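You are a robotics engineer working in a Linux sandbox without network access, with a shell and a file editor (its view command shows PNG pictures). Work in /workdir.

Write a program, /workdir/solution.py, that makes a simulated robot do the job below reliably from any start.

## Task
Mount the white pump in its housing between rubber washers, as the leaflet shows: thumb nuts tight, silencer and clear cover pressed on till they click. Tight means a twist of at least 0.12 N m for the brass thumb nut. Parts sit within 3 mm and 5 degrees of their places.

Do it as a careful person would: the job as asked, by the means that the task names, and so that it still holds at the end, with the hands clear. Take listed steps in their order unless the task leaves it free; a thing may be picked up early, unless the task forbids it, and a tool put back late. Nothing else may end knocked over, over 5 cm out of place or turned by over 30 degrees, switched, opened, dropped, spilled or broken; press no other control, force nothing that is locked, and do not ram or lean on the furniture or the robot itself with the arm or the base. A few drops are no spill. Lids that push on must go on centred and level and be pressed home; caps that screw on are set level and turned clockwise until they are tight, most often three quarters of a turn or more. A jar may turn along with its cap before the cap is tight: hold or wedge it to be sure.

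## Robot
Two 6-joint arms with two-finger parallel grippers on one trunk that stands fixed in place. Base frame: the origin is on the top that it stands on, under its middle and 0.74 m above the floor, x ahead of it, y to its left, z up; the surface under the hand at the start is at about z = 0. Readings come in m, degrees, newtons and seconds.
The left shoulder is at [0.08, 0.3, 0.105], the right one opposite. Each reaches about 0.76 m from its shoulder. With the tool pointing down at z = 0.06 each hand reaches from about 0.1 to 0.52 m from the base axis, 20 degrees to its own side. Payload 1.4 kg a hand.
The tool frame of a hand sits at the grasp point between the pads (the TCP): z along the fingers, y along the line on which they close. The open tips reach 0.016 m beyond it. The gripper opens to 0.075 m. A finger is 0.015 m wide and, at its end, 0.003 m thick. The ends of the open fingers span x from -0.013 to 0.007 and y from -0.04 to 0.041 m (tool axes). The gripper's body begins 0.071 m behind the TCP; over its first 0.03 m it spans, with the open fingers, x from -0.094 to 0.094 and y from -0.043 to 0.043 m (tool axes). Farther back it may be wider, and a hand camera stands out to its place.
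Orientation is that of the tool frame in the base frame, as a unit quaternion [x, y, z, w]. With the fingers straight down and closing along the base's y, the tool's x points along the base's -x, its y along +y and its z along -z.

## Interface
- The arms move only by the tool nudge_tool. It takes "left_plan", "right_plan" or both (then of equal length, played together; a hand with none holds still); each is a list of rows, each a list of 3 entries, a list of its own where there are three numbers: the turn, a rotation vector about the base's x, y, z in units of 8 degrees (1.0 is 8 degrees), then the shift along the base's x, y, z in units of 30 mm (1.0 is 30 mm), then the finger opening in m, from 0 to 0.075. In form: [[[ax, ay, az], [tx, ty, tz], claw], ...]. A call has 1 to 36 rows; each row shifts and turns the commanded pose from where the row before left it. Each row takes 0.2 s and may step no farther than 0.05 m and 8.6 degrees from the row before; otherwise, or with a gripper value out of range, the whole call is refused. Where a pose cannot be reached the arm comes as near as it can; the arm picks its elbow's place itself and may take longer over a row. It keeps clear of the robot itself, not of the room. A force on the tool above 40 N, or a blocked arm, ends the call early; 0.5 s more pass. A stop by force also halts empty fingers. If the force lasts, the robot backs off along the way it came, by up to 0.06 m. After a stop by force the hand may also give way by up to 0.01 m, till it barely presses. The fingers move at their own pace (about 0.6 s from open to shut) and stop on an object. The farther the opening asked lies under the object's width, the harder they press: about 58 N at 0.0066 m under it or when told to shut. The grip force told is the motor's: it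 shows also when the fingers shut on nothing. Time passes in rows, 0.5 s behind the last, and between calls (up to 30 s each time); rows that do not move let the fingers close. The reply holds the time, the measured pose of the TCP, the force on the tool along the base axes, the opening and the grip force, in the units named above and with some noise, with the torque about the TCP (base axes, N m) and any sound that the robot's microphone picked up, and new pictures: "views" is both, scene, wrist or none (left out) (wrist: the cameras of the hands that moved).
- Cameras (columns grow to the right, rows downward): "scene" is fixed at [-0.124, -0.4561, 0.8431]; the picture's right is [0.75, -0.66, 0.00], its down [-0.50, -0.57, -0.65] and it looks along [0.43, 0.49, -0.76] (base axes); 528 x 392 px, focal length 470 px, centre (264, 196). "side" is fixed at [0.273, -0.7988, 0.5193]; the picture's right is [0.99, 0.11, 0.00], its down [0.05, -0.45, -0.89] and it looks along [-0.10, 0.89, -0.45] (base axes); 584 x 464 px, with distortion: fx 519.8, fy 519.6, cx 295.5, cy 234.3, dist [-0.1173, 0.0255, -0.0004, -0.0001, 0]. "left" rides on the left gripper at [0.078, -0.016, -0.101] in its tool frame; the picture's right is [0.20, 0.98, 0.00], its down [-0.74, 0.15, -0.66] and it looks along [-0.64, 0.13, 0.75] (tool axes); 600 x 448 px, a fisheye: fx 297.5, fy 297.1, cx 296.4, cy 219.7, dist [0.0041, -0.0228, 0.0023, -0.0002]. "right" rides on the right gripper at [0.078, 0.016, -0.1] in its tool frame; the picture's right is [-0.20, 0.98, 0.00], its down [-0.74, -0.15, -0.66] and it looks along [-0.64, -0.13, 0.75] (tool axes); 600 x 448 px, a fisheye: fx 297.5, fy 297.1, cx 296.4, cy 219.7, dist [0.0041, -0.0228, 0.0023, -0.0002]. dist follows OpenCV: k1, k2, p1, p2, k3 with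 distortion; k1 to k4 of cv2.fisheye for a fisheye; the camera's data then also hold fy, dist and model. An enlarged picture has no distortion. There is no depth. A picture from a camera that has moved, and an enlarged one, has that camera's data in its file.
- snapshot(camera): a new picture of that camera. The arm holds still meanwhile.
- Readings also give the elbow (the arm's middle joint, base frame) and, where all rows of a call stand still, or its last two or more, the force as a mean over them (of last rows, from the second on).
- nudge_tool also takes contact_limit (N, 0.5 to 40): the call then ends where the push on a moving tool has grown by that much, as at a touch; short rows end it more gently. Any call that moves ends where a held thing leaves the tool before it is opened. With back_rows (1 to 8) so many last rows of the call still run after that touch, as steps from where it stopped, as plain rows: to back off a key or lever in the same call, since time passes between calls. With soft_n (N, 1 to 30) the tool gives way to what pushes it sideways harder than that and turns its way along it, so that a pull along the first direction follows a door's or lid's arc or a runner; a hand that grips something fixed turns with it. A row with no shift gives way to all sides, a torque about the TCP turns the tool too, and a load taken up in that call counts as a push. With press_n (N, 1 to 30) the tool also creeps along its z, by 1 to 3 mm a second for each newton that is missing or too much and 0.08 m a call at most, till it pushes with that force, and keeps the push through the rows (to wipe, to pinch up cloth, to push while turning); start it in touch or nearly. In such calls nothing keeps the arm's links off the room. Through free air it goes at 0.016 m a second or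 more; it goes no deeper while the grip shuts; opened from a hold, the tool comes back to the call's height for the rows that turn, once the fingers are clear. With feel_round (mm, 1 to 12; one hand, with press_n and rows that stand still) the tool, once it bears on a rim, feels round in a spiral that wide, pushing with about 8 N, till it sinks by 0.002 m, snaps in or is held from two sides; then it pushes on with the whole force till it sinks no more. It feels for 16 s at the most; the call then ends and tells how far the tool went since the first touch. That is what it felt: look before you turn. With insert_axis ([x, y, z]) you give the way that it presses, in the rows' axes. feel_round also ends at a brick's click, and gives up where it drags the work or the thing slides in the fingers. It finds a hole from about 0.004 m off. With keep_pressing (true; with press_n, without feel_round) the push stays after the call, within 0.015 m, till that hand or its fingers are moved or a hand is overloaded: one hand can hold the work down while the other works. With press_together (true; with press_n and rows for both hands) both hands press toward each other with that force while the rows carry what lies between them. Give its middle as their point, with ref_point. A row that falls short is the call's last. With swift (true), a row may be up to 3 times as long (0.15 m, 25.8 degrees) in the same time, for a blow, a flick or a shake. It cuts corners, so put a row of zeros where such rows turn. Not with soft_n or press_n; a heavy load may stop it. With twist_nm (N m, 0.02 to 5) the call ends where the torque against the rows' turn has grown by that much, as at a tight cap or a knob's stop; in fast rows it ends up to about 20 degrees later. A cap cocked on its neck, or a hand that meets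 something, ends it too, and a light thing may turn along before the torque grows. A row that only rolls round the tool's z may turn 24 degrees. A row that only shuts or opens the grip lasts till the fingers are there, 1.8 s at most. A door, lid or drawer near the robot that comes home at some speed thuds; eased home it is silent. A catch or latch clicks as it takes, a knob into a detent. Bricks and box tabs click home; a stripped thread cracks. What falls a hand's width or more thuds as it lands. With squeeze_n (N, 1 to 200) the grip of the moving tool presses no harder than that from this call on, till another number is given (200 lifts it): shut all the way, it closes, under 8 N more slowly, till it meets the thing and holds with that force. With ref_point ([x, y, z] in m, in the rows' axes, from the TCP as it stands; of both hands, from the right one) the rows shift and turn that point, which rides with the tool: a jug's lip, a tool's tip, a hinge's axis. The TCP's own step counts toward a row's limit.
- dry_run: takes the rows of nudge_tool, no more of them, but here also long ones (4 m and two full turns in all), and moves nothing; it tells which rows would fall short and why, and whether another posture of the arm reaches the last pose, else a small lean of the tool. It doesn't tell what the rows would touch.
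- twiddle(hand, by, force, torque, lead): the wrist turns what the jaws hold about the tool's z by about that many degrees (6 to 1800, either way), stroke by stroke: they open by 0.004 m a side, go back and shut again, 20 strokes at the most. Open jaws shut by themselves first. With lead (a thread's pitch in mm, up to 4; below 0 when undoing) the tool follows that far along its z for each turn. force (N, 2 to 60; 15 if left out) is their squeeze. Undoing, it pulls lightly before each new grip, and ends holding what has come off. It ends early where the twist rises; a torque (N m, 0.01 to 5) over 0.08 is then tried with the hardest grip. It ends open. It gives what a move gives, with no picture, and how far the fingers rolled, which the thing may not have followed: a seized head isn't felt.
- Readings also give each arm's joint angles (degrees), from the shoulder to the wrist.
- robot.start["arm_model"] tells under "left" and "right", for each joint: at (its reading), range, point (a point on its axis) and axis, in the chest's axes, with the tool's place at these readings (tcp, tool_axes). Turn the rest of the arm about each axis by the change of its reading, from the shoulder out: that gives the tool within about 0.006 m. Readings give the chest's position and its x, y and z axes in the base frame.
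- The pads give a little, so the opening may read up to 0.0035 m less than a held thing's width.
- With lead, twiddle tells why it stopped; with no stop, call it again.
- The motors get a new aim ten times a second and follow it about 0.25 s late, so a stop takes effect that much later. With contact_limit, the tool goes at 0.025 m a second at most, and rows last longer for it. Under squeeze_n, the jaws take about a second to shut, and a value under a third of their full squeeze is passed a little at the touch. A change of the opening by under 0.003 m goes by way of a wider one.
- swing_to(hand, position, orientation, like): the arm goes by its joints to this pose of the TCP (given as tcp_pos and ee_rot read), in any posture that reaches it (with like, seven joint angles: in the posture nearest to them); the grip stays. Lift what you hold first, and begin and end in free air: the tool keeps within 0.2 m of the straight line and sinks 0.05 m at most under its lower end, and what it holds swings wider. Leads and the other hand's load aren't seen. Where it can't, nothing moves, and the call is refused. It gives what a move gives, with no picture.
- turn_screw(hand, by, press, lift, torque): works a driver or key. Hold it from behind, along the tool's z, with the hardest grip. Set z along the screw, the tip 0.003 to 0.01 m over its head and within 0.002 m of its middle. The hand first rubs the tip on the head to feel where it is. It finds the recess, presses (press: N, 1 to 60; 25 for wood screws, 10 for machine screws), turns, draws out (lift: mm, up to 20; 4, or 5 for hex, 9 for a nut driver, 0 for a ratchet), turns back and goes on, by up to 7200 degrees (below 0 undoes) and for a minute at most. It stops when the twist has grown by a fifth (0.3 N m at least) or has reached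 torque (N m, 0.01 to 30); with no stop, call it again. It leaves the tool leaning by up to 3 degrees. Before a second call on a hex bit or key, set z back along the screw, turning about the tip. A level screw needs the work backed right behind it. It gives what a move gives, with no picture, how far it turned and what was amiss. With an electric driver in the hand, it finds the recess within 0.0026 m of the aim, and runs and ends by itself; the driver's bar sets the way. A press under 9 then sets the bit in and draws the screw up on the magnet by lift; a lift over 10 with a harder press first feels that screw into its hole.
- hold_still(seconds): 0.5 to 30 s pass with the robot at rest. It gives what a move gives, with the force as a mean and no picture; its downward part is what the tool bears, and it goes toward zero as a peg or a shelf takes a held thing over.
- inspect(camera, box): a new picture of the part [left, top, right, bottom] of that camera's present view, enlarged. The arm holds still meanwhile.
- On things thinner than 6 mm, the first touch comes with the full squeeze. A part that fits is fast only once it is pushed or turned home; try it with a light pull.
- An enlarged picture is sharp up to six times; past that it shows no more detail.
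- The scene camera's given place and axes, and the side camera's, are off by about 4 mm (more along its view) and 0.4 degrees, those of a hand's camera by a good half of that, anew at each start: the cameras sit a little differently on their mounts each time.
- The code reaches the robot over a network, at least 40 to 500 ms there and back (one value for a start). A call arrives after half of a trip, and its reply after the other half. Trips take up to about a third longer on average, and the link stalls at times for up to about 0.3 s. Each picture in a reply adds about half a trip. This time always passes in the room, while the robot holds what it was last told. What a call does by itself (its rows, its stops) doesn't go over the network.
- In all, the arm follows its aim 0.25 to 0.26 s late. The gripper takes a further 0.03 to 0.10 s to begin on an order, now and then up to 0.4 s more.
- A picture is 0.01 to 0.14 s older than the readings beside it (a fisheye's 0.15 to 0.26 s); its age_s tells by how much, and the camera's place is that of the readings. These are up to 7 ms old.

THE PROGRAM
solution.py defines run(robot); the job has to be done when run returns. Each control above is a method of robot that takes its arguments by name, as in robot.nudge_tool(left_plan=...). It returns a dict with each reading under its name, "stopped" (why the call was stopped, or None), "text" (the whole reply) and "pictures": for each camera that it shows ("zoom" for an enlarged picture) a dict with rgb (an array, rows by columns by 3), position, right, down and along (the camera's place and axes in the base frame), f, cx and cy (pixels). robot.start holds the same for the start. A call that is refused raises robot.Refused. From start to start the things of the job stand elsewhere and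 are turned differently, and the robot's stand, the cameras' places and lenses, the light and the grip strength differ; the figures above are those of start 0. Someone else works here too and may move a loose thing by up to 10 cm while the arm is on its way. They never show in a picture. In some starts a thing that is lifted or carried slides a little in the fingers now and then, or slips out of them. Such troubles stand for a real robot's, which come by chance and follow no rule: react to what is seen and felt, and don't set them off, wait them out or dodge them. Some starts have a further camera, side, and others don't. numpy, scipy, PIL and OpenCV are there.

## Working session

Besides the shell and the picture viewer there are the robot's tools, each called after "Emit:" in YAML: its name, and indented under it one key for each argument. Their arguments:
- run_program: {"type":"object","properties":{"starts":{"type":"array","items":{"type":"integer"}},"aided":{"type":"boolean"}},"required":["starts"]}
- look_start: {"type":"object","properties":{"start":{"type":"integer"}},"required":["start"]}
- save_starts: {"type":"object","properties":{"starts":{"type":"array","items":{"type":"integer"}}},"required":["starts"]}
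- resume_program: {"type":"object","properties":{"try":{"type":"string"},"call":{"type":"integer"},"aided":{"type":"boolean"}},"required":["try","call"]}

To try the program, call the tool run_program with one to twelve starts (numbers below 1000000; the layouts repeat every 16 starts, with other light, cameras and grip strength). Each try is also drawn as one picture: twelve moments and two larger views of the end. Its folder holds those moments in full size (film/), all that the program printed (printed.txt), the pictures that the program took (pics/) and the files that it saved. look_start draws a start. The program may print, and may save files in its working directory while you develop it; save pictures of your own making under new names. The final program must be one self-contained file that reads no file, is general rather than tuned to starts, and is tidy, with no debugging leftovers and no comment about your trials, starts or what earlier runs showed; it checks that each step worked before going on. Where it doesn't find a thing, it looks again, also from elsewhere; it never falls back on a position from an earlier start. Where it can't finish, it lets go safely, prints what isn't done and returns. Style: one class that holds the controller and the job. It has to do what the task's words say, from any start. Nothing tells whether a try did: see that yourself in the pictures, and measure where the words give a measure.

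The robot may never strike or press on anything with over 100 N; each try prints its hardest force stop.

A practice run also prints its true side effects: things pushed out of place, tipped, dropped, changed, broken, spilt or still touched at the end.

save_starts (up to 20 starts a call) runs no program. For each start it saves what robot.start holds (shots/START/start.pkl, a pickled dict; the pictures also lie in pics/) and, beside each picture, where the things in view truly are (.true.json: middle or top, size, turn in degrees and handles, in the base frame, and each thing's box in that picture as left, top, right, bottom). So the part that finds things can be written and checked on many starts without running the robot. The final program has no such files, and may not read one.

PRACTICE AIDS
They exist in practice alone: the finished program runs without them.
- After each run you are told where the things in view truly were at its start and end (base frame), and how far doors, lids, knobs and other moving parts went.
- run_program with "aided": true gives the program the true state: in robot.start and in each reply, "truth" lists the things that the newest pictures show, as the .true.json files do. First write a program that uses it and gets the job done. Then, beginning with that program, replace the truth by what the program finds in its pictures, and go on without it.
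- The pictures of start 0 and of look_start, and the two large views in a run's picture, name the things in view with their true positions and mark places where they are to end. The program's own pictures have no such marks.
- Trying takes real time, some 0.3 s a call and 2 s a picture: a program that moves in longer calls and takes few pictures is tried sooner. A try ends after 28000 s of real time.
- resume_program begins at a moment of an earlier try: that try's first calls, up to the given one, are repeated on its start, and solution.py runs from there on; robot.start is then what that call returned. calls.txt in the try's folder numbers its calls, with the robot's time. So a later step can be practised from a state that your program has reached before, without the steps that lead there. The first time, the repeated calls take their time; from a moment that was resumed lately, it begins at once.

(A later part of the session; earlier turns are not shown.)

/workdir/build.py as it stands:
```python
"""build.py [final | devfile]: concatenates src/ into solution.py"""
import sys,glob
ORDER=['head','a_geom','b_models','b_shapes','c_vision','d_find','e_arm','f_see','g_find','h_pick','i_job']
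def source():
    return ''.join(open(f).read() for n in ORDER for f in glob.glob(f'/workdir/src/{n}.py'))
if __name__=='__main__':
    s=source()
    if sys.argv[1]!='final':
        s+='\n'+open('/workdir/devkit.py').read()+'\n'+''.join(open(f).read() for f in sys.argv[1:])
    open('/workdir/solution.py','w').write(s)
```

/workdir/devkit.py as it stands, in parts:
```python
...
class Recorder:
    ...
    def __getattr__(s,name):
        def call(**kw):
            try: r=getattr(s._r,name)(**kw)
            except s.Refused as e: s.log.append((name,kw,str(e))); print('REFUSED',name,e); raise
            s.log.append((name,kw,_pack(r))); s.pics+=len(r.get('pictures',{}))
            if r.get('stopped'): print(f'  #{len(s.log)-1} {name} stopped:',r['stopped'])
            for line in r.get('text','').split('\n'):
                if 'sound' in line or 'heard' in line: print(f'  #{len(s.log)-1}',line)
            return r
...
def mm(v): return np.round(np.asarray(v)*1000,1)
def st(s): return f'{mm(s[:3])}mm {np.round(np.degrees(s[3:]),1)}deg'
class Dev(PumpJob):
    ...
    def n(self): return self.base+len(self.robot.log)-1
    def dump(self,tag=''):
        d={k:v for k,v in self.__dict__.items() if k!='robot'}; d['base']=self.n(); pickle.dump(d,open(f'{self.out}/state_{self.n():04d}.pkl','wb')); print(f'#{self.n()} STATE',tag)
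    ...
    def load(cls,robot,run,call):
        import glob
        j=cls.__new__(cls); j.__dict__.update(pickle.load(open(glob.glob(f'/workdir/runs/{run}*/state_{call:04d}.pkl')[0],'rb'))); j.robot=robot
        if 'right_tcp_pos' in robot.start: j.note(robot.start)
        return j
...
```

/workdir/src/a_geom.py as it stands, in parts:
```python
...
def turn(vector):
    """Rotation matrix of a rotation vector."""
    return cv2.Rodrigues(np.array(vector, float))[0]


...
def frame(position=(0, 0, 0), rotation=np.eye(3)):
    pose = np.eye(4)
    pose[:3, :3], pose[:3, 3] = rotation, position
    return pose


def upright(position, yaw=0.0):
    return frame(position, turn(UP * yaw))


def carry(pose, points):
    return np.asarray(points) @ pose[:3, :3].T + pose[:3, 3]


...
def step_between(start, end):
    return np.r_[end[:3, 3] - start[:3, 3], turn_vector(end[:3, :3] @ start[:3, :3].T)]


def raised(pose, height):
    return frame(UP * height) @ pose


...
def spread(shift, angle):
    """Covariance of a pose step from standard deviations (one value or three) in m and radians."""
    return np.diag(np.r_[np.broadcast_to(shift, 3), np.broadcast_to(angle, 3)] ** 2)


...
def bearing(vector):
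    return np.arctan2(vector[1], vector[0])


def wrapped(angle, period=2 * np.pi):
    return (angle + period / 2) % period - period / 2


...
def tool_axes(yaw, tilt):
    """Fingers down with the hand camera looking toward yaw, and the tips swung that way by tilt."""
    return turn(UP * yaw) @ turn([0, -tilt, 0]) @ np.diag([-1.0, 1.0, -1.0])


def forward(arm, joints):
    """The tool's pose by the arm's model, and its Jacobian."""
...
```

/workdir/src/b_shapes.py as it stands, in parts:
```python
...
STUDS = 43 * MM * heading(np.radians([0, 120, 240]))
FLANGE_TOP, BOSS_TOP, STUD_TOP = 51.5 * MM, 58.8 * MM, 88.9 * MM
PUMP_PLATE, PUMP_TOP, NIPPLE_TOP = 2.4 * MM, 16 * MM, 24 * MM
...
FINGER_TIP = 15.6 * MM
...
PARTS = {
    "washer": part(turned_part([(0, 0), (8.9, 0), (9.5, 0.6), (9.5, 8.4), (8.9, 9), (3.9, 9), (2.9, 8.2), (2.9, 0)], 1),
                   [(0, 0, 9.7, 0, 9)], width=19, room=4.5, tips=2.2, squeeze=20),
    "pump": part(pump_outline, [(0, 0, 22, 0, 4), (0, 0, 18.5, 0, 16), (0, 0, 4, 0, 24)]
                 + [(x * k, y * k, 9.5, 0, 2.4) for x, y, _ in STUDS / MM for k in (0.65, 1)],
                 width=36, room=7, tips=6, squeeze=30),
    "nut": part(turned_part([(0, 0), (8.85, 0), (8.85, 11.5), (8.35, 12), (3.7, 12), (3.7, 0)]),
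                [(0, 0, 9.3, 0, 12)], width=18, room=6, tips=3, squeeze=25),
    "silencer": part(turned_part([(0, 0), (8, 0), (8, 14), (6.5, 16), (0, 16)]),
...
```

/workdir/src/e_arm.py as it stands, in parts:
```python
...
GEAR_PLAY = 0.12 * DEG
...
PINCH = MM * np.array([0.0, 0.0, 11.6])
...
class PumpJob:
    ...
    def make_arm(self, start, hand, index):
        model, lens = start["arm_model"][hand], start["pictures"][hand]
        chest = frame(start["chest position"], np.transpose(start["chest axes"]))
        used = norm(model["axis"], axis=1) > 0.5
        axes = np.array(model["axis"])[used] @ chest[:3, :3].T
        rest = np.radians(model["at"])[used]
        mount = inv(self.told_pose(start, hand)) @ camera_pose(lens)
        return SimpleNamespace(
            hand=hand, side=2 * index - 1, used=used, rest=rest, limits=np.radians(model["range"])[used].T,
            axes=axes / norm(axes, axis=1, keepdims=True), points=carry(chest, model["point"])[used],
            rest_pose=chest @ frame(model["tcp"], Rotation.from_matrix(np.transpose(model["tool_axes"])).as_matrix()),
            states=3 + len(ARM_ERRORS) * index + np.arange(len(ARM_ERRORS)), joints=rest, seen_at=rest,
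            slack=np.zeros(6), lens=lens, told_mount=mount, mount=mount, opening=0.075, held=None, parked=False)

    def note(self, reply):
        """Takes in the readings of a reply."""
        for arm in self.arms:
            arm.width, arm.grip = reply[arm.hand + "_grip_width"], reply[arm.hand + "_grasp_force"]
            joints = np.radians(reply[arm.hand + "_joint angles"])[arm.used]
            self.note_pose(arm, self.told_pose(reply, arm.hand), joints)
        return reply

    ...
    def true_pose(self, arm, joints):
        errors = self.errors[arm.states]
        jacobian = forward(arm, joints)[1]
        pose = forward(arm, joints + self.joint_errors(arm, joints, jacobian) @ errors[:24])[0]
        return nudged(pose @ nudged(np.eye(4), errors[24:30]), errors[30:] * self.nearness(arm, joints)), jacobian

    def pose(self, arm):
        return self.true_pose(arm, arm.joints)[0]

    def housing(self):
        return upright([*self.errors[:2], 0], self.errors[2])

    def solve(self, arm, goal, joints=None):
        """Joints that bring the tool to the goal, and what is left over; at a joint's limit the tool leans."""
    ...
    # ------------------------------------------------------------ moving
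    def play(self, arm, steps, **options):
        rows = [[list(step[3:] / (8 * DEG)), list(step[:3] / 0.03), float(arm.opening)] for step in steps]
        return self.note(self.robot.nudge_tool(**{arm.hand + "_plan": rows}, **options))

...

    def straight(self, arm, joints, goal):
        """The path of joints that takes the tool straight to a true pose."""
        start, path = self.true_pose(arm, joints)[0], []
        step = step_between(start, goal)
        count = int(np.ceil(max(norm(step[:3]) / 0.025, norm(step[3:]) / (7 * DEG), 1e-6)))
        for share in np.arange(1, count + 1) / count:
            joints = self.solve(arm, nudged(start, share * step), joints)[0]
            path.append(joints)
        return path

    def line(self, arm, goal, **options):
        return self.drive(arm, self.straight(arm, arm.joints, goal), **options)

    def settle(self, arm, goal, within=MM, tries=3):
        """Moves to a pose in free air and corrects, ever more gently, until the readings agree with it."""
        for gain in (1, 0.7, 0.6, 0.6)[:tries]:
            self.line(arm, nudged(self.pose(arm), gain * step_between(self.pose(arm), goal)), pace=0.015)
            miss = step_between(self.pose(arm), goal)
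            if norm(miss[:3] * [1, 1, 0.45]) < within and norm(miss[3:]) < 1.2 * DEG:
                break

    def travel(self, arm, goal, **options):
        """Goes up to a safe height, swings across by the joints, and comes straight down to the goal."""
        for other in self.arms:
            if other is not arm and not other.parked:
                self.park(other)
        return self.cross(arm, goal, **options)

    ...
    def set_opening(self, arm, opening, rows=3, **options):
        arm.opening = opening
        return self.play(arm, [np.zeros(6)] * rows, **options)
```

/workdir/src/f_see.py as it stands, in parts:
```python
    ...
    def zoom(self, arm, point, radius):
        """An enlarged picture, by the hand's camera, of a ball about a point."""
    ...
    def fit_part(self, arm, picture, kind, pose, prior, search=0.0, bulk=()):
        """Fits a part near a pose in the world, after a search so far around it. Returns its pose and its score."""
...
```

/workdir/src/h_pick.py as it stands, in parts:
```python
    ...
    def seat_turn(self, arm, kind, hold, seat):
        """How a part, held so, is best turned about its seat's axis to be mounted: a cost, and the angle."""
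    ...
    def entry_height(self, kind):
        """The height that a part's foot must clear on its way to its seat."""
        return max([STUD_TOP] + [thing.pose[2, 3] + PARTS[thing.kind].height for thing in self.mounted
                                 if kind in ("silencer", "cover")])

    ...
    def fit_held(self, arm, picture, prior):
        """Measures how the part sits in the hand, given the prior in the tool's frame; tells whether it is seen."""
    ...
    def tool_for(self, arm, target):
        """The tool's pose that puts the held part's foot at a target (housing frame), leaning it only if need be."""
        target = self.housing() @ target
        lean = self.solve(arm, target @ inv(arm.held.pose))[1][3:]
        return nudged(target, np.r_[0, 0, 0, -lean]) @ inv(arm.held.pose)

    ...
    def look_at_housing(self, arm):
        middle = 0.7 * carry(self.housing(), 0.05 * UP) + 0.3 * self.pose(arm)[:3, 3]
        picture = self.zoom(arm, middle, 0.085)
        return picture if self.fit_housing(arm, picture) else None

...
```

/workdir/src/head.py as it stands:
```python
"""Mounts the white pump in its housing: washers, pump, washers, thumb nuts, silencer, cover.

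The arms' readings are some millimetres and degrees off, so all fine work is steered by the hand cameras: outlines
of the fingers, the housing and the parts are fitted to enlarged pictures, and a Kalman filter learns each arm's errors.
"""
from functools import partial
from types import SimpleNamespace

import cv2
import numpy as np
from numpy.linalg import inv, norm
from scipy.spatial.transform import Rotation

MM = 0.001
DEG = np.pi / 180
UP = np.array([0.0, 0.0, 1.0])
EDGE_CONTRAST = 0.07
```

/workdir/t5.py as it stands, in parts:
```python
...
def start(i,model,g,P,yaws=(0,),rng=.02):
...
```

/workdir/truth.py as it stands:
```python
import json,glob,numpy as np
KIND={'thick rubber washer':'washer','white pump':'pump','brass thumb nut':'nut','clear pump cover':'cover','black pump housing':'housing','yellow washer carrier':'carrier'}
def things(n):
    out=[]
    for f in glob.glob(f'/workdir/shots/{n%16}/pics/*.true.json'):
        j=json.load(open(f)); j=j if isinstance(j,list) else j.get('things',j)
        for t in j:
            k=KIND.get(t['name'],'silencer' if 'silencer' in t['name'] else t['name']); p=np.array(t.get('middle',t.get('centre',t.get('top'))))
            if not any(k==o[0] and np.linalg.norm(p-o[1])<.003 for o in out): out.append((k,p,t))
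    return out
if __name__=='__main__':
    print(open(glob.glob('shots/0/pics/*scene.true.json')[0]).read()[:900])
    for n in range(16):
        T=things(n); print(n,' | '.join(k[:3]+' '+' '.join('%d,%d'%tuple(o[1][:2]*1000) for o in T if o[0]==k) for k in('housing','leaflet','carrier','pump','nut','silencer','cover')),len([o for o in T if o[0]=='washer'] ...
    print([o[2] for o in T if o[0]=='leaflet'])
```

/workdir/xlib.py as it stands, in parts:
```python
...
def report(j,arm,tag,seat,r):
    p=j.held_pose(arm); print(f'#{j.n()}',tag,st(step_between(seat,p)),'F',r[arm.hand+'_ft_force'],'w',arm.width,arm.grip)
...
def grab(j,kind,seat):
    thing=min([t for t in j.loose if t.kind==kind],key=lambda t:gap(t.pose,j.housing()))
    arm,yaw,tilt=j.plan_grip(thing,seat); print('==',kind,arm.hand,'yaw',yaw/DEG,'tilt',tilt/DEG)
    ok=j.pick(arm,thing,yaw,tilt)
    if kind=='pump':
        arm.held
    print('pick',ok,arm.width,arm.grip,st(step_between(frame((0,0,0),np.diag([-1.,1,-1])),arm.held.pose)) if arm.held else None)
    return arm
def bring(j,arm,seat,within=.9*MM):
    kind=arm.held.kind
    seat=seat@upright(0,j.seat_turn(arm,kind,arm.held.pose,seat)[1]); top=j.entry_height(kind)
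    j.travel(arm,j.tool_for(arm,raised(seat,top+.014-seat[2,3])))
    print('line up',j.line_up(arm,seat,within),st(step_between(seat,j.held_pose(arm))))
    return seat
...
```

```bash
cd /workdir && python - <<'EOF'
import truth
print([t for k,p,t in truth.things(0) if k in('housing','carrier')])
import pickle,numpy as np
s=pickle.load(open('shots/0/start.pkl','rb')); print(s['arm_model']['right'])
p='src/e_arm.py'; s=open(p).read()
a=s.index("    def play(self"); b=s.index("    def straight(self")
s=s[:a]+'''    def play(self, arm, steps, openings=None, **options):
        openings = openings or [arm.opening] * len(steps)
        rows = [[list(step[3:] / (8 * DEG)), list(step[:3] / 0.03), float(opening)]
                for step, opening in zip(steps, openings)]
        arm.parked = False
        return self.note(self.robot.nudge_tool(**{arm.hand + "_plan": rows}, **options))

    def steps_along(self, arm, path, pace, turn_pace=8 * DEG):
        """Steps of the command that lead the joints along a path, ahead by what the gears' play will take."""
        poses, slack = [forward(arm, arm.joints)[0]], arm.slack
        gears = self.errors[arm.states[18:24]].clip(0, 0.3 * DEG)
        for before, joints in zip([arm.joints] + path, path):
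            slack = np.clip(slack + 2 * (joints - before) / GEAR_PLAY, -1, 1)
            poses.append(forward(arm, joints + gears * (slack - arm.slack))[0])
        steps = []
        for step in map(step_between, poses, poses[1:]):
            count = int(np.ceil(max(norm(step[:3]) / pace, norm(step[3:]) / turn_pace, 1e-6)))
            steps += [step / count] * count
        return steps

    def drive(self, arm, path, pace=0.03, rest=1, **options):
        steps = self.steps_along(arm, path, pace) + [STILL] * rest
        for first in range(0, len(steps), 36):
            reply = self.play(arm, steps[first:first + 36], **options)
            if reply["stopped"]:
                break
        return reply

'''+s[b:]
s=s.replace("[np.zeros(6)] * rows","[STILL] * rows")
open(p,'w').write(s)
p='src/head.py'; s=open(p).read()
s=s.replace("EDGE_CONTRAST","STILL = np.zeros(6)\nEDGE_CONTRAST"); open(p,'w').write(s)
EOF
cat > xnut.py <<'EOF'
NUT_SEAT=BOSS_TOP+.018+PUMP_PLATE
def nut_look(j,arm,seat,z):
    pic=j.look_at_housing(arm); p,s=j.fit_part(arm,pic,'nut',j.housing()@raised(seat,z-seat[2,3]),spread([MM,MM,3*MM],2*DEG))
    T=[(t['centre'],t['yaw'],t['tilt']) for t in j.robot.log[-1][2].get('truth',[]) if ('nut' in t['name'] or 'housing' in t['name']) and t['centre'][2]>.05]
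    p=inv(j.housing())@p; print('   nut seen',round(s,2),st(step_between(seat,p)),T); return p[2,3]
def where(j,arm,seat,tag,r):
    p=inv(j.housing())@j.pose(arm); tip=carry(p,[0,0,FINGER_TIP])-seat[:3,3]
    print(f'#{j.n()} t{r["t"]}',tag,'tip',mm(tip),'lean',np.round(np.degrees(p[:2,2]),1),'J',np.round(np.degrees(arm.joints),1),'yaw',round(bearing(-p[:3,0])/DEG,1),'F',r[arm.hand+'_ft_force'],'T',r[arm.hand+'_ft_torque'],'w',arm.width,arm.grip)
def around(j,arm,seat,yaws,tips=.005):
    pinch=carry(j.housing(),seat[:3,3])+UP*(tips+FINGER_TIP-PINCH[2]); path=[]; joints=None
    for yaw in yaws:
        axes=tool_axes(yaw,0)
        for _ in range(2):
            joints,miss=j.solve(arm,frame(pinch-axes@PINCH,axes),joints); axes=turn(-miss[3:])@axes
        path.append(joints)
    return path
def yaw_of(j,arm): return bearing(-j.pose(arm)[:3,0])
EOF
cat > x7.py <<'EOF'
def main(robot):
    j=Dev.load(robot,'014',278); arm=j.arms[0]
    seat=frame(STUDS[2]+UP*NUT_SEAT); z=.080
    mid=bearing(carry(j.housing(),seat[:3,3])-arm.points[0])
    def back(to):
        path=around(j,arm,seat,np.linspace(mid+wrapped(yaw_of(j,arm)-mid),mid+to*DEG,10)[1:])
        r=j.play(arm,j.steps_along(arm,path,.03,25*DEG)+[STILL],swift=True); where(j,arm,seat,'back',r)
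        j.settle(arm,j.true_pose(arm,path[-1])[0],1.5*MM,2)
    def fwd(to,pace,squeeze,twist,n=10):
        path=around(j,arm,seat,np.linspace(mid+wrapped(yaw_of(j,arm)-mid),mid+to*DEG,n)[1:])
        steps=j.steps_along(arm,path,.03,pace*DEG)
        r=j.play(arm,[STILL]+steps+[STILL],[0]*(1+len(steps))+[.028],swift=pace>8,twist_nm=twist,squeeze_n=squeeze); where(j,arm,seat,f'turned {squeeze} {twist}',r)
        if r['stopped']:
            r=j.set_opening(arm,.028,1); where(j,arm,seat,'open',r); return True
    for k in range(3):
        back(115); z=nut_look(j,arm,seat,z)
        stop=fwd(-115,25,20,.15); z=nut_look(j,arm,seat,z)
        if stop: break
    j.dump()
    for sq,tw in ((20,.15),(20,.25),(30,.25),(30,.35),(200,.35),(200,.5),(200,.8),(200,1.5)):
        back(90); fwd(20,3,sq,tw,4); z=nut_look(j,arm,seat,z)
EOF
python build.py xlib.py xnut.py x7.py
```

```text
[{'name': 'yellow washer carrier', 'centre': [0.295, 0.154, 0.006], 'size': [0.14, 0.1, 0.011], 'yaw': -112.0, 'tilt': 0, 'foot_top_z': [0.0, 0.011], 'box': [319, 236, 388, 270]}, {'name': 'black pump housing', 'centre': [0.32, -0.02, 0.056], 'size': [0.128, 0.128, 0.064], 'yaw': -90.0, 'tilt': 0, 'foot_top_z': [0.024, 0.089], 'box': [333, 250, 407, 305]}]
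{'at': [0.37, 26.64, 0.0, 73.34, 81.81, 89.61, 0.44], 'range': [[-148.0, 173.0], [-88.0, 118.0], [0.0, 0.0], [2.0, 175.0], [-88.0, 88.0], [2.0, 178.0], [-118.0, 118.0]], 'point': [[0.06, -0.3, -0.0409], [0.08, -0.2998, 0.0], [0.08, -0.2998, 0.0], [0.1984, -0.2991, 0.236], [0.4501, -0.2975, 0.2527], [0.4872, -0.2972, 0.1775], [0.4466, -0.2973, 0.1434]], 'axis': [[0.0, 0.0, 1.0], [-0.0065, 1.0, 0.0], [0.0, 0.0, 0.0], [-0.0065, 1.0, 0.0], [-0.0065, 1.0, 0.0], [-0.9995, -0.0065, 0.0312], [-0.0312, 0.0067, -0.9995]], 'slides': [False, False, False, False, False, False, False], 'tcp': [0.3986, -0.2963, 0.0139], 'tool_axes': [[-0.9995, 0.0012, 0.0312], [0.0015, 1.0, 0.0066], [-0.0312, 0.0067, -0.9995]]}
```

Emit:
resume_program:
  try: "014_start0"
  call: 278
  aided: true

```text
start 0: the program ran to its end; ended at 641 s after 47 calls; force stops 0; side effects: none; picture: runs/015_start0/film.png
truly, at the start (base frame, m): thick rubber washer middle [0.292, 0.201, 0.01], turned -112.0 degrees; thick rubber washer middle [0.276, 0.162, 0.01], turned -112.0 degrees; thick rubber washer middle [0.26, 0.123, 0.01], turned -112.0 degrees; thick rubber washer middle [0.331, 0.185, 0.01], turned -112.0 degrees; thick rubber washer middle [0.314, 0.146, 0.01], turned -112.0 degrees; thick rubber washer middle [0.298, 0.107, 0.01], turned -112.0 degrees; white pump middle [0.443, 0.236, 0.012], turned -65.0 degrees; brass thumb nut middle [0.148, -0.051, 0.006], turned -119.0 degrees; brass thumb nut middle [0.189, -0.22, 0.006], turned -72.0 degrees; brass thumb nut middle [0.172, -0.174, 0.006], turned -70.0 degrees; blue silencer middle [0.148, -0.232, 0.008], turned -144.0 degrees; clear pump cover middle [0.377, -0.216, 0.036], turned 46.0 degrees; yellow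 washer carrier middle [0.295, 0.154, 0.006], turned -112.0 degrees; black pump housing middle [0.32, -0.02, 0.056], turned -90.0 degrees; leaflet middle [0.614, -0.02, 0.133], turned -90.0 degrees
truly, at the end (base frame, m): thick rubber washer middle [0.298, -0.056, 0.075], turned -42.0 degrees; thick rubber washer middle [0.363, -0.022, 0.075], turned -125.0 degrees; thick rubber washer middle [0.297, -0.057, 0.063], turned 133.0 degrees; thick rubber washer middle [0.363, -0.022, 0.063], turned -84.0 degrees; white pump middle [0.331, -0.021, 0.079], turned -91.0 degrees; brass thumb nut middle [0.298, -0.057, 0.085], turned 143.0 degrees; brass thumb nut middle [0.189, -0.22, 0.006], turned -72.0 degrees; brass thumb nut middle [0.172, -0.174, 0.006], turned -70.0 degrees; blue silencer middle [0.148, -0.232, 0.008], turned -144.0 degrees; clear pump cover middle [0.377, -0.216, 0.036], turned 46.0 degrees; black pump housing middle [0.32, -0.02, 0.056], turned -91.0 degrees; yellow washer carrier middle [0.294, 0.155, 0.006], turned -112.0 degrees; leaflet middle [0.614, -0.02, 0.133], turned -90.0 degrees
t 0.67/1.00 at [302.8 -60.1  79.3] moved [-0.5  0.6  0.7]mm [0.2 0.5 0. ]deg
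   nut seen 0.67 [-0.5  0.6  0.1]mm [0.1 0.5 0. ]deg [([0.298, -0.057, 0.085], -180.0, 0), ([0.32, -0.02, 0.056], -90.0, 0)]
#313 t605.4 back tip [-0.6  0.5  3.5] lean [-0.5 -0.2] J [ 51.3  16.1  91.9  72.5  86.6 -82.3] yaw 134.3 F [2.4, 3.4, 0.3] T [-0.04, 0.05, 0.0] w 0.0278 0.2
#314 settle x1 [-1.3 -0.  -0.2]mm [ 0.1 -0.1 -0.1]deg
  #37 nudge_tool stopped: stopped in row 18 (right hand): the torque grew by the amount asked; the commanded pose is now the measured one
#315 t612.8 turned 200 0.5 tip [0.  3.9 5.3] lean [-0.1  0.2] J [ 49.5  22.1  83.5  74.5  86.7 -45.2] yaw 95.6 F [6.9, 6.8, 3.9] T [0.06, 0.0, 0.03] w 0.0156 58.2
#316 t614.0 open tip [0.5 3.  5.3] lean [-0.2  0.1] J [ 49.4  22.2  83.5  74.6  86.7 -45.2] yaw 95.4 F [1.1, 1.4, 0.1] T [-0.01, -0.01, 0.05] w 0.0276 0.0
#317 housing right 0.73/0.77 [ 0.3 -0.3 -0. ]mm [ 0.1  0.1 -0.3]deg 
#317 nut 0.66/1.00 at [303.9 -60.4  79.1] moved [ 0.5  0.3 -0.2]mm [ 0.4  0.6 -0. ]deg
   nut seen 0.66 [ 0.5  0.3 -0.1]mm [ 0.4  0.6 -0. ]deg [([0.299, -0.057, 0.085], 164.0, 0), ([0.32, -0.02, 0.056], -89.0, 0)]
#318 t617.6 back tip [-0.3  0.6  3.4] lean [-0.5 -0.4] J [ 51.4  16.3  91.7  72.7  86.8 -82.3] yaw 134.3 F [2.4, 1.6, 0.6] T [-0.01, 0.0, -0.01] w 0.0276 0.0
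#319 settle x1 [-0.6  0.4 -0.2]mm [ 0.1 -0.1 -0. ]deg
#320 t628.2 turned 200 0.8 tip [0.1 1.9 6.3] lean [0.3 0.4] J [ 46.7  24.1  80.5  75.1  87.  -18.9] yaw 66.2 F [-0.4, -0.5, -1.2] T [0.11, 0.01, 0.11] w 0.0278 0.0
#321 housing right 0.74/0.69 [-0.2  1.2  0.1]mm [-0.1  0.   0.3]deg 
#321 nut 0.69/1.00 at [303.3 -59.9  78.8] moved [-0.   0.9 -0.3]mm [-0.5 -0.1  0. ]deg
   nut seen 0.69 [-0.   0.9 -0.4]mm [-0.5 -0.1  0. ]deg [([0.298, -0.057, 0.085], 145.0, 0), ([0.32, -0.02, 0.056], -91.0, 0)]
#322 t631.8 back tip [ 0.8 -2.6  4.8] lean [ 0.2 -0.2] J [ 51.1  15.2  92.9  71.9  87.2 -82.1] yaw 133.9 F [7.3, 6.6, 3.4] T [-0.06, 0.13, -0.09] w 0.0278 0.1
#323 settle x1 [-0.5 -0.5 -0.3]mm [-0.1 -0.2 -0. ]deg
#324 t640.5 turned 200 1.5 tip [1.6 3.3 5.3] lean [0.4 0.9] J [ 46.4  23.8  81.   74.4  86.7 -19.2] yaw 66.4 F [-0.4, 0.5, -0.2] T [0.09, -0.01, 0.09] w 0.0278 0.1
#325 housing right 0.74/0.70 [ 0.  -0.4 -0.1]mm [-0.  0.  0.]deg 
#325 nut 0.66/1.00 at [303.1 -59.6  78.6] moved [-0.2  1.2 -0.2]mm [-0.4  0.   0. ]deg
   nut seen 0.66 [-0.2  1.2 -0.6]mm [-0.4  0.   0. ]deg [([0.298, -0.057, 0.085], 143.0, 0), ([0.32, -0.02, 0.056], -91.0, 0)]
calls 48 pics 12 real 338 cpu 4
```

```bash
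cd /workdir && cat runs/015_start0/printed.txt | grep -v 'STATE\| nut 0\|housing right' | cut -c1-220
```

```text
#279 t507.8 back tip [-0.7 -2.4  0.7] lean [-0.4  0.4] J [  50.6   10.9   99.1   70.1   86.4 -108.5] yaw 160.0 F [0.5, 0.7, 0.0] T [0.02, -0.04, 0.03] w 0.0279 0.0
#280 settle x1 [ 0.3  0.  -0.4]mm [ 0.6 -0.2  0.2]deg
   nut seen 0.69 [-0.9  0.8  1.1]mm [ 0.1 -0.1 -0. ]deg [([0.298, -0.057, 0.086], 157.0, 0), ([0.32, -0.02, 0.056], -91.0, 0)]
#282 t517.4 turned 20 0.15 tip [-1.1  2.1  6.7] lean [-0.2  0. ] J [ 37.3  11.7  96.9  71.6  86.9 107.8] yaw -69.7 F [1.2, 0.8, -0.1] T [0.02, 0.0, 0.02] w 0.0281 0.1
   nut seen 0.65 [-0.  -0.8 -0.4]mm [-0.   0.1 -0. ]deg [([0.299, -0.058, 0.086], -67.0, 0), ([0.32, -0.02, 0.056], -90.0, 0)]
#284 t522.7 back tip [-0.4 -1.   4.3] lean [-0.5 -0.2] J [  50.9   11.6   97.5   71.4   86.6 -108.1] yaw 159.8 F [0.9, 2.5, 0.8] T [0.03, 0.01, -0.01] w 0.0281 0.1
#285 settle x1 [-0.8 -0.6 -0.8]mm [-0.2  0.5  0.2]deg
   nut seen 0.71 [-0.3  0.3  0.6]mm [ 0.  -0.2  0. ]deg [([0.299, -0.058, 0.086], -67.0, 0), ([0.32, -0.02, 0.056], -90.0, 0)]
  #9 nudge_tool stopped: stopped in row 12 (right hand): the torque grew by the amount asked; the commanded pose is now the measured one
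#287 t530.8 turned 20 0.15 tip [0.5 2.2 4.2] lean [ 0.3 -0.9] J [44.1 25.7 78.8 76.1 87.7  4.2] yaw 40.7 F [1.0, 0.2, 1.5] T [0.06, 0.16, 0.09] w 0.0162 16.5
#288 t532.2 open tip [0.6 1.8 4.5] lean [ 0.3 -0.9] J [44.  25.7 78.8 76.1 87.7  4.5] yaw 40.3 F [0.8, 1.0, 0.4] T [-0.03, 0.0, 0.05] w 0.0281 0.0
   nut seen 0.68 [ 1.   0.  -0.1]mm [-0.1 -0.3 -0. ]deg [([0.298, -0.057, 0.085], -160.0, 0), ([0.32, -0.02, 0.056], -90.0, 0)]
#290 t535.6 back tip [1.  0.3 4.3] lean [-0.1 -0.2] J [ 51.4  15.8  92.3  72.1  87.  -82.5] yaw 134.5 F [2.0, 1.5, 1.0] T [-0.03, 0.06, -0.02] w 0.0281 0.0
#291 settle x1 [-0.1 -0.4 -1.2]mm [-0.2  0.1 -0. ]deg
  #14 nudge_tool stopped: stopped in row 21 (right hand): the torque grew by the amount asked; the commanded pose is now the measured one
#292 t544.6 turned 20 0.15 tip [1.3 5.  5. ] lean [0.8 1. ] J [ 48.4  22.7  82.7  73.5  86.9 -31.8] yaw 81.0 F [-0.2, -1.6, -0.2] T [0.09, -0.06, 0.09] w 0.0161 16.3
#293 t545.9 open tip [0.8 4.6 5.1] lean [0.7 0.9] J [ 48.4  22.7  82.7  73.6  86.9 -31.6] yaw 80.8 F [0.5, -1.6, 0.5] T [-0.01, -0.01, 0.04] w 0.0281 0.1
   nut seen 0.67 [-0.7  1.3 -0.5]mm [-0.1  0.4  0. ]deg [([0.298, -0.057, 0.085], -162.0, 0), ([0.32, -0.02, 0.056], -91.0, 0)]
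#295 t549.5 back tip [ 0.1 -0.9  3.2] lean [-0.4 -0.5] J [ 51.2  16.   92.3  72.4  86.7 -82.7] yaw 134.6 F [1.6, 1.6, 0.7] T [0.0, 0.02, -0.03] w 0.0281 0.1
#296 settle x1 [0.9 0.2 0.8]mm [ 0.1  0.  -0.3]deg
#297 t560.1 turned 20 0.25 tip [-1.2  1.2  6.2] lean [ 0.6 -0.3] J [ 46.9  24.   80.8  75.2  87.4 -18.8] yaw 66.5 F [-0.7, -1.1, -0.3] T [-0.01, -0.05, 0.09] w 0.0279 0.0
   nut seen 0.66 [-0.3  1.4 -0.8]mm [-0.6  0.   0. ]deg [([0.298, -0.057, 0.085], -164.0, 0), ([0.32, -0.02, 0.056], -91.0, 0)]
#299 t563.6 back tip [ 0.8 -0.6  3.9] lean [-0.4 -0.7] J [ 51.2  16.3  91.8  72.8  86.9 -82.4] yaw 134.3 F [1.5, 0.9, 0.1] T [-0.03, -0.01, -0.04] w 0.0279 0.1
#300 settle x1 [-0.5 -0.1 -0.2]mm [ 0.2 -0.2 -0.1]deg
  #23 nudge_tool stopped: stopped in row 25 (right hand): the torque grew by the amount asked; the commanded pose is now the measured one
#301 t574.6 turned 30 0.25 tip [0.8 2.4 4.8] lean [ 0.5 -0.2] J [ 47.5  24.   81.1  74.9  87.3 -24.9] yaw 73.2 F [2.9, 2.6, 1.7] T [-0.01, 0.0, 0.01] w 0.0161 26.5
#302 t575.9 open tip [0.4 2.2 4.8] lean [ 0.4 -0.3] J [ 47.4  24.   81.   75.   87.3 -24.2] yaw 72.4 F [1.5, 1.3, 0.7] T [-0.01, 0.0, 0.03] w 0.0281 0.0
   nut seen 0.68 [ 0.2  0.9 -0.7]mm [-0.3 -0.1  0. ]deg [([0.298, -0.057, 0.085], -171.0, 0), ([0.32, -0.02, 0.056], -90.0, 0)]
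#304 t579.3 back tip [0.9 0.3 3.7] lean [-0.1 -0.2] J [ 51.3  15.9  92.3  72.1  86.9 -82.8] yaw 134.8 F [1.8, 1.0, 0.9] T [-0.01, -0.03, 0.0] w 0.0281 0.1
#305 settle x1 [-0.   0.5 -0.6]mm [ 0.1  0.1 -0.1]deg
#306 t590.0 turned 30 0.35 tip [-0.3  1.   6.1] lean [ 0.4 -0. ] J [ 46.6  24.2  80.4  75.4  87.2 -18.8] yaw 66.2 F [-0.9, -1.6, -0.9] T [0.04, -0.04, 0.06] w 0.0281 0.1
   nut seen 0.68 [-0.4  1.2 -0.6]mm [-0.7 -0.2  0. ]deg [([0.298, -0.057, 0.085], -173.0, 0), ([0.32, -0.02, 0.056], -91.0, 0)]
#308 t593.5 back tip [ 1.2 -0.2  4.7] lean [-0.2 -0.3] J [ 51.2  16.   92.   72.4  86.9 -82.3] yaw 134.2 F [2.8, 1.2, 0.1] T [-0.03, 0.02, -0.04] w 0.0281 0.0
#309 settle x1 [ 0.5  0.3 -0.5]mm [-0.2  0.  -0.2]deg
  #32 nudge_tool stopped: stopped in row 11 (right hand): the torque grew by the amount asked; the commanded pose is now the measured one
#310 t600.7 turned 200 0.35 tip [ 1.7 -2.9  5.2] lean [ 0.8 -0.9] J [ 50.4  19.   88.1  73.2  88.1 -60.3] yaw 111.6 F [0.3, 0.3, 0.9] T [0.08, -0.02, 0.06] w 0.0158 58.4
#311 t601.9 open tip [ 1.3 -2.7  5. ] lean [ 0.7 -0.7] J [ 50.4  18.9  88.2  73.1  87.8 -60.2] yaw 111.5 F [0.5, 1.5, 0.5] T [-0.04, -0.04, 0.05] w 0.0278 0.0
   nut seen 0.67 [-0.5  0.6  0.1]mm [0.1 0.5 0. ]deg [([0.298, -0.057, 0.085], -180.0, 0), ([0.32, -0.02, 0.056], -90.0, 0)]
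#313 t605.4 back tip [-0.6  0.5  3.5] lean [-0.5 -0.2] J [ 51.3  16.1  91.9  72.5  86.6 -82.3] yaw 134.3 F [2.4, 3.4, 0.3] T [-0.04, 0.05, 0.0] w 0.0278 0.2
#314 settle x1 [-1.3 -0.  -0.2]mm [ 0.1 -0.1 -0.1]deg
  #37 nudge_tool stopped: stopped in row 18 (right hand): the torque grew by the amount asked; the commanded pose is now the measured one
#315 t612.8 turned 200 0.5 tip [0.  3.9 5.3] lean [-0.1  0.2] J [ 49.5  22.1  83.5  74.5  86.7 -45.2] yaw 95.6 F [6.9, 6.8, 3.9] T [0.06, 0.0, 0.03] w 0.0156 58.2
#316 t614.0 open tip [0.5 3.  5.3] lean [-0.2  0.1] J [ 49.4  22.2  83.5  74.6  86.7 -45.2] yaw 95.4 F [1.1, 1.4, 0.1] T [-0.01, -0.01, 0.05] w 0.0276 0.0
   nut seen 0.66 [ 0.5  0.3 -0.1]mm [ 0.4  0.6 -0. ]deg [([0.299, -0.057, 0.085], 164.0, 0), ([0.32, -0.02, 0.056], -89.0, 0)]
#318 t617.6 back tip [-0.3  0.6  3.4] lean [-0.5 -0.4] J [ 51.4  16.3  91.7  72.7  86.8 -82.3] yaw 134.3 F [2.4, 1.6, 0.6] T [-0.01, 0.0, -0.01] w 0.0276 0.0
#319 settle x1 [-0.6  0.4 -0.2]mm [ 0.1 -0.1 -0. ]deg
#320 t628.2 turned 200 0.8 tip [0.1 1.9 6.3] lean [0.3 0.4] J [ 46.7  24.1  80.5  75.1  87.  -18.9] yaw 66.2 F [-0.4, -0.5, -1.2] T [0.11, 0.01, 0.11] w 0.0278 0.0
   nut seen 0.69 [-0.   0.9 -0.4]mm [-0.5 -0.1  0. ]deg [([0.298, -0.057, 0.085], 145.0, 0), ([0.32, -0.02, 0.056], -91.0, 0)]
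#322 t631.8 back tip [ 0.8 -2.6  4.8] lean [ 0.2 -0.2] J [ 51.1  15.2  92.9  71.9  87.2 -82.1] yaw 133.9 F [7.3, 6.6, 3.4] T [-0.06, 0.13, -0.09] w 0.0278 0.1
#323 settle x1 [-0.5 -0.5 -0.3]mm [-0.1 -0.2 -0. ]deg
#324 t640.5 turned 200 1.5 tip [1.6 3.3 5.3] lean [0.4 0.9] J [ 46.4  23.8  81.   74.4  86.7 -19.2] yaw 66.4 F [-0.4, 0.5, -0.2] T [0.09, -0.01, 0.09] w 0.0278 0.1
   nut seen 0.66 [-0.2  1.2 -0.6]mm [-0.4  0.   0. ]deg [([0.298, -0.057, 0.085], 143.0, 0), ([0.32, -0.02, 0.056], -91.0, 0)]
calls 48 pics 12 real 338 cpu 4
```

```bash
cd /workdir
python - <<'EOF'
p='/workdir/devkit.py'; s=open(p).read()
s=s.replace("""                if 'sound' in line or 'heard' in line: print(f'  #{len(s.log)-1}',line)""","""                if line and not line.startswith(('left_','right_','chest','t:','stopped')) and name not in('inspect','snapshot'): print(f'  #{len(s.log)-1} TEXT',line[:200])""")
open(p,'w').write(s)
p='/workdir/src/b_shapes.py'; s=open(p).read()
s=s.replace("width=18, room=6, tips=3, squeeze=25","width=18, room=5, tips=3, squeeze=25")
open(p,'w').write(s)
EOF
cat > src/i_job.py <<'EOF'

    # ------------------------------------------------------------ tightening
    def swing_path(self, arm, pinch, yaws):
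        """Joints that swing the hand about an upright axis through the pinch, leaning it only where they must."""
        path, joints = [], None
        for yaw in yaws:
            axes = tool_axes(yaw, 0)
            for _ in range(2):
                joints, miss = self.solve(arm, frame(pinch - axes @ PINCH, axes), joints)
                axes = turn(-miss[3:]) @ axes
            path.append(joints)
        return path

    def stroke(self, arm, seat):
        """Swings the open hand back, grips the nut and turns it clockwise; tells whether its twist ended that."""
        pinch = carry(self.housing(), seat[:3, 3]) + UP * (5 * MM + FINGER_TIP - PINCH[2])
        ahead = bearing(pinch - arm.points[0])
        swing = wrapped(bearing(-self.pose(arm)[:3, 0]) - ahead)
        back = self.swing_path(arm, pinch, ahead + np.linspace(swing, STROKE, 2 + int((STROKE - swing) / 0.42))[1:])
        self.play(arm, self.steps_along(arm, back, 0.03, 25 * DEG) + [STILL], swift=True)
        start = self.true_pose(arm, back[-1])[0]
        if norm(step_between(self.pose(arm), start)[:3]) > 2 * MM:
            self.settle(arm, start, 1.5 * MM)
        forth = self.swing_path(arm, pinch, ahead + np.linspace(STROKE, -STROKE, 11)[1:])
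        steps = [STILL] + self.steps_along(arm, forth, 0.03, 25 * DEG)
        reply = self.play(arm, steps + [STILL], [0] * len(steps) + [arm.opening], swift=True, twist_nm=NUT_TWIST,
                          squeeze_n=NUT_SQUEEZE)
        if reply["stopped"]:
            self.set_opening(arm, arm.opening, 2)
        return "torque" in (reply["stopped"] or "")
EOF
sed -i 's/^PINCH = /STROKE, NUT_SQUEEZE, NUT_TWIST = 115 * DEG, 38, 0.2\nPINCH = /' src/e_arm.py
cat > x8.py <<'EOF'
def main(robot):
    j=Dev.load(robot,'015',289); arm=j.arms[0]
    j.mounted.append(SimpleNamespace(kind='nut',pose=frame(STUDS[2]+UP*NUT_SEAT)))
    for i in (0,1):
        seat=frame(STUDS[i]+UP*NUT_SEAT); arm=grab(j,'nut',seat); s2=bring(j,arm,seat)
        r=j.line(arm,j.tool_for(arm,raised(s2,.002)),pace=.003); report(j,arm,'down',s2,r)
        j.set_opening(arm,.028); arm.held=None; stops=0; z=.083
        for k in range(16):
            stops=stops+1 if j.stroke(arm,seat) else 0
            where(j,arm,seat,f'stroke {k}',robot.log[-1][2])
            if k%4==0 or stops: z=nut_look(j,arm,seat,z)
            if stops==2: break
        j.mounted.append(SimpleNamespace(kind='nut',pose=seat))
    j.dump('nuts')
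    for kind,z0 in (('silencer',BOSS_TOP+.009+PUMP_TOP),('cover',FLANGE_TOP)):
        seat=frame(UP*z0); arm=grab(j,kind,seat); j.dump('held')
        top=j.entry_height(kind) if kind=='silencer' else .061
        if kind=='cover':
            seat=seat@upright(0,j.seat_turn(arm,kind,arm.held.pose,seat)[1])
            j.travel(arm,j.tool_for(arm,raised(seat,.112-z0))); j.look_at_housing(arm)
            j.settle(arm,j.tool_for(arm,raised(seat,.068-z0)))
            for k in range(2):
                pic=j.look_at_housing(arm)
                if pic: j.fit_held(arm,pic,spread(.5*MM,.5*DEG))
                j.settle(arm,j.tool_for(arm,raised(seat,.064-z0)))
        else: seat=bring(j,arm,seat)
        j.dump('above'); z=top
        for k in range(16):
            r=j.line(arm,j.tool_for(arm,raised(seat,z-z0)),pace=.002,rest=2) if k==0 else j.play(arm,[np.r_[0,0,-.002,0,0,0],STILL,STILL])
            report(j,arm,f'step {k}',seat,r); print('     mean',r.get(arm.hand+'_mean force'))
            if r['stopped'] or 'click' in r['text'] or r[arm.hand+'_ft_force'][2]>30: break
        pic=j.look_at_housing(arm)
        if pic: j.fit_held(arm,pic,spread([.5*MM,.5*MM,2*MM],DEG)); report(j,arm,'seen',seat,r)
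        j.line(arm,raised(j.pose(arm),.003)); j.set_opening(arm,PARTS[kind].opening); arm.held=None
        j.line(arm,raised(j.pose(arm),.03),pace=.01)
        pic=j.look_at_housing(arm) or j.zoom(arm,carry(j.housing(),UP*.09),.08); p,s=j.fit_part(arm,pic,kind,j.housing()@seat,spread([MM,MM,3*MM],DEG)); print('seated',s,st(step_between(seat,inv(j.housing())@p)))
        j.mounted.append(SimpleNamespace(kind=kind,pose=seat)); j.dump(kind)
EOF
sed -i 's/    return max(\[STUD_TOP\]/    return max([STUD_TOP, (kind == "silencer") * (BOSS_TOP + 9 * MM + NIPPLE_TOP)]/' src/h_pick.py; grep -n -A4 "def entry_height" src/h_pick.py
python build.py xlib.py xnut.py x8.py
```

```text
27:    def entry_height(self, kind):
28-        """The height that a part's foot must clear on its way to its seat."""
29-        return max([STUD_TOP, (kind == "silencer") * (BOSS_TOP + 9 * MM + NIPPLE_TOP)] + [thing.pose[2, 3] + PARTS[thing.kind].height for thing in self.mounted
30-                                 if kind in ("silencer", "cover")])
31-
```

Emit:
resume_program:
  try: "015_start0"
  call: 289
  aided: true

```text
start 0: the program ran to its end; ended at 971 s after 195 calls; force stops 0; side effects: none; picture: runs/016_start0/film.png
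truly, at the start (base frame, m): thick rubber washer middle [0.292, 0.201, 0.01], turned -112.0 degrees; thick rubber washer middle [0.276, 0.162, 0.01], turned -112.0 degrees; thick rubber washer middle [0.26, 0.123, 0.01], turned -112.0 degrees; thick rubber washer middle [0.331, 0.185, 0.01], turned -112.0 degrees; thick rubber washer middle [0.314, 0.146, 0.01], turned -112.0 degrees; thick rubber washer middle [0.298, 0.107, 0.01], turned -112.0 degrees; white pump middle [0.443, 0.236, 0.012], turned -65.0 degrees; brass thumb nut middle [0.148, -0.051, 0.006], turned -119.0 degrees; brass thumb nut middle [0.189, -0.22, 0.006], turned -72.0 degrees; brass thumb nut middle [0.172, -0.174, 0.006], turned -70.0 degrees; blue silencer middle [0.148, -0.232, 0.008], turned -144.0 degrees; clear pump cover middle [0.377, -0.216, 0.036], turned 46.0 degrees; yellow washer carrier middle [0.295, 0.154, 0.006], turned -112.0 degrees; black pump housing middle [0.32, -0.02, 0.056], turned -90.0 degrees; leaflet middle [0.614, -0.02, 0.133], turned -90.0 degrees
truly, at the end (base frame, m): thick rubber washer middle [0.298, -0.056, 0.075], turned -41.0 degrees; thick rubber washer middle [0.363, -0.021, 0.075], turned -125.0 degrees; thick rubber washer middle [0.299, 0.017, 0.063], turned -121.0 degrees; thick rubber washer middle [0.299, 0.017, 0.075], turned -143.0 degrees; thick rubber washer middle [0.298, -0.057, 0.063], turned 133.0 degrees; thick rubber washer middle [0.363, -0.021, 0.063], turned -84.0 degrees; white pump middle [0.33, -0.021, 0.079], turned -91.0 degrees; brass thumb nut middle [0.298, -0.057, 0.085], turned -161.0 degrees; brass thumb nut middle [0.189, -0.22, 0.006], turned -72.0 degrees; brass thumb nut middle [0.363, -0.021, 0.085],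 turned -162.0 degrees; blue silencer middle [0.32, -0.021, 0.093], turned 137.0 degrees; clear pump cover middle [0.32, -0.02, 0.087], turned 77.0 degrees; black pump housing middle [0.32, -0.02, 0.056], turned -91.0 degrees; yellow washer carrier middle [0.294, 0.155, 0.006], turned -112.0 degrees; leaflet middle [0.614, -0.02, 0.133], turned -90.0 degrees
9
     mean [5.15, 4.68, 3.47]
  #182 TEXT right joints allow a turn about the tool's z of: [120.0, -120.0]
#471 step 7 [0.7 0.9 0.3]mm [ 0.  -0.4  0.1]deg F [2.4, 2.5, 3.8] w 0.0267 39.8
     mean [3.51, 3.19, 4.35]
  #183 TEXT right joints allow a turn about the tool's z of: [120.0, -120.0]
  #183 TEXT heard: snap
#472 step 8 [ 0.7  0.8 -0.2]mm [ 0.1 -0.5  0.1]deg F [3.1, 3.2, 5.4] w 0.0267 39.7
     mean [5.4, 4.69, 6.42]
  #184 TEXT right joints allow a turn about the tool's z of: [120.0, -120.0]
#473 step 9 [ 0.6  0.7 -0.1]mm [ 0.3 -0.7  0.1]deg F [3.1, 2.9, 5.3] w 0.0267 40.0
     mean [5.05, 4.69, 6.14]
  #185 TEXT right joints allow a turn about the tool's z of: [120.0, -120.0]
#474 step 10 [0.3 0.6 0.1]mm [ 0.5 -0.8  0.1]deg F [2.8, 1.7, 4.9] w 0.0267 39.8
     mean [3.96, 3.01, 5.48]
  #186 TEXT right joints allow a turn about the tool's z of: [120.0, -120.0]
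#475 step 11 [ 0.3  0.6 -0. ]mm [ 0.5 -0.8  0.1]deg F [1.2, 1.9, 5.4] w 0.0267 39.8
     mean [1.41, 0.43, 5.58]
  #187 TEXT right joints allow a turn about the tool's z of: [120.0, -120.0]
#476 step 12 [ 0.4  0.7 -0.1]mm [ 0.7 -1.1  0.1]deg F [2.3, 2.4, 6.1] w 0.0267 39.9
     mean [3.63, 2.78, 7.61]
  #188 TEXT right joints allow a turn about the tool's z of: [120.0, -120.0]
#477 step 13 [ 0.9  1.5 -0.4]mm [ 1.1 -1.3  0. ]deg F [2.2, 1.9, 7.2] w 0.0267 39.9
     mean [3.74, 3.28, 8.85]
  #189 TEXT right joints allow a turn about the tool's z of: [120.0, -120.0]
#478 step 14 [ 2.1  2.4 -1.2]mm [ 1.2 -1.5  0. ]deg F [3.9, 3.0, 8.6] w 0.0267 39.2
     mean [4.22, 3.26, 9.56]
  #190 TEXT right joints allow a turn about the tool's z of: [120.0, -120.0]
#479 step 15 [ 1.8  2.9 -1.4]mm [ 1.4 -1.4  0.2]deg F [3.9, 2.9, 9.9] w 0.0267 40.1
     mean [4.25, 3.07, 10.95]
#480 housing right 0.55/0.76 [ 0.5 -0.1  0.8]mm [-0.1  0.1 -0.1]deg 
#480 cover 0.58/0.78 at [327.7 -21.8  50.7] moved [ 0.5  0.3 -0.5]mm [-0.  -0.1 -0. ]deg
#480 seen [ 2.4  2.5 -0.8]mm [ 1.2 -1.4  0.1]deg F [3.9, 2.9, 9.9] w 0.0267 40.1
  #192 TEXT right joints allow a turn about the tool's z of: [120.0, -120.0]
  #193 TEXT right joints allow a turn about the tool's z of: [120.0, -120.0]
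  #194 TEXT right joints allow a turn about the tool's z of: [120.0, -120.0]
#484 housing right 0.55/0.84 [-0.5 -0.9 -0.4]mm [ 0.4 -0.2  0. ]deg 
#484 cover 0.60/1.00 at [325.3 -23.8  51.4] moved [-0.   0.4 -0.1]mm [ 0.7  0.  -0. ]deg
seated 0.5989423466226376 [-0.   0.4 -0.1]mm [ 0.7  0.  -0. ]deg
#484 STATE cover
calls 196 pics 36 real 889 cpu 14
```

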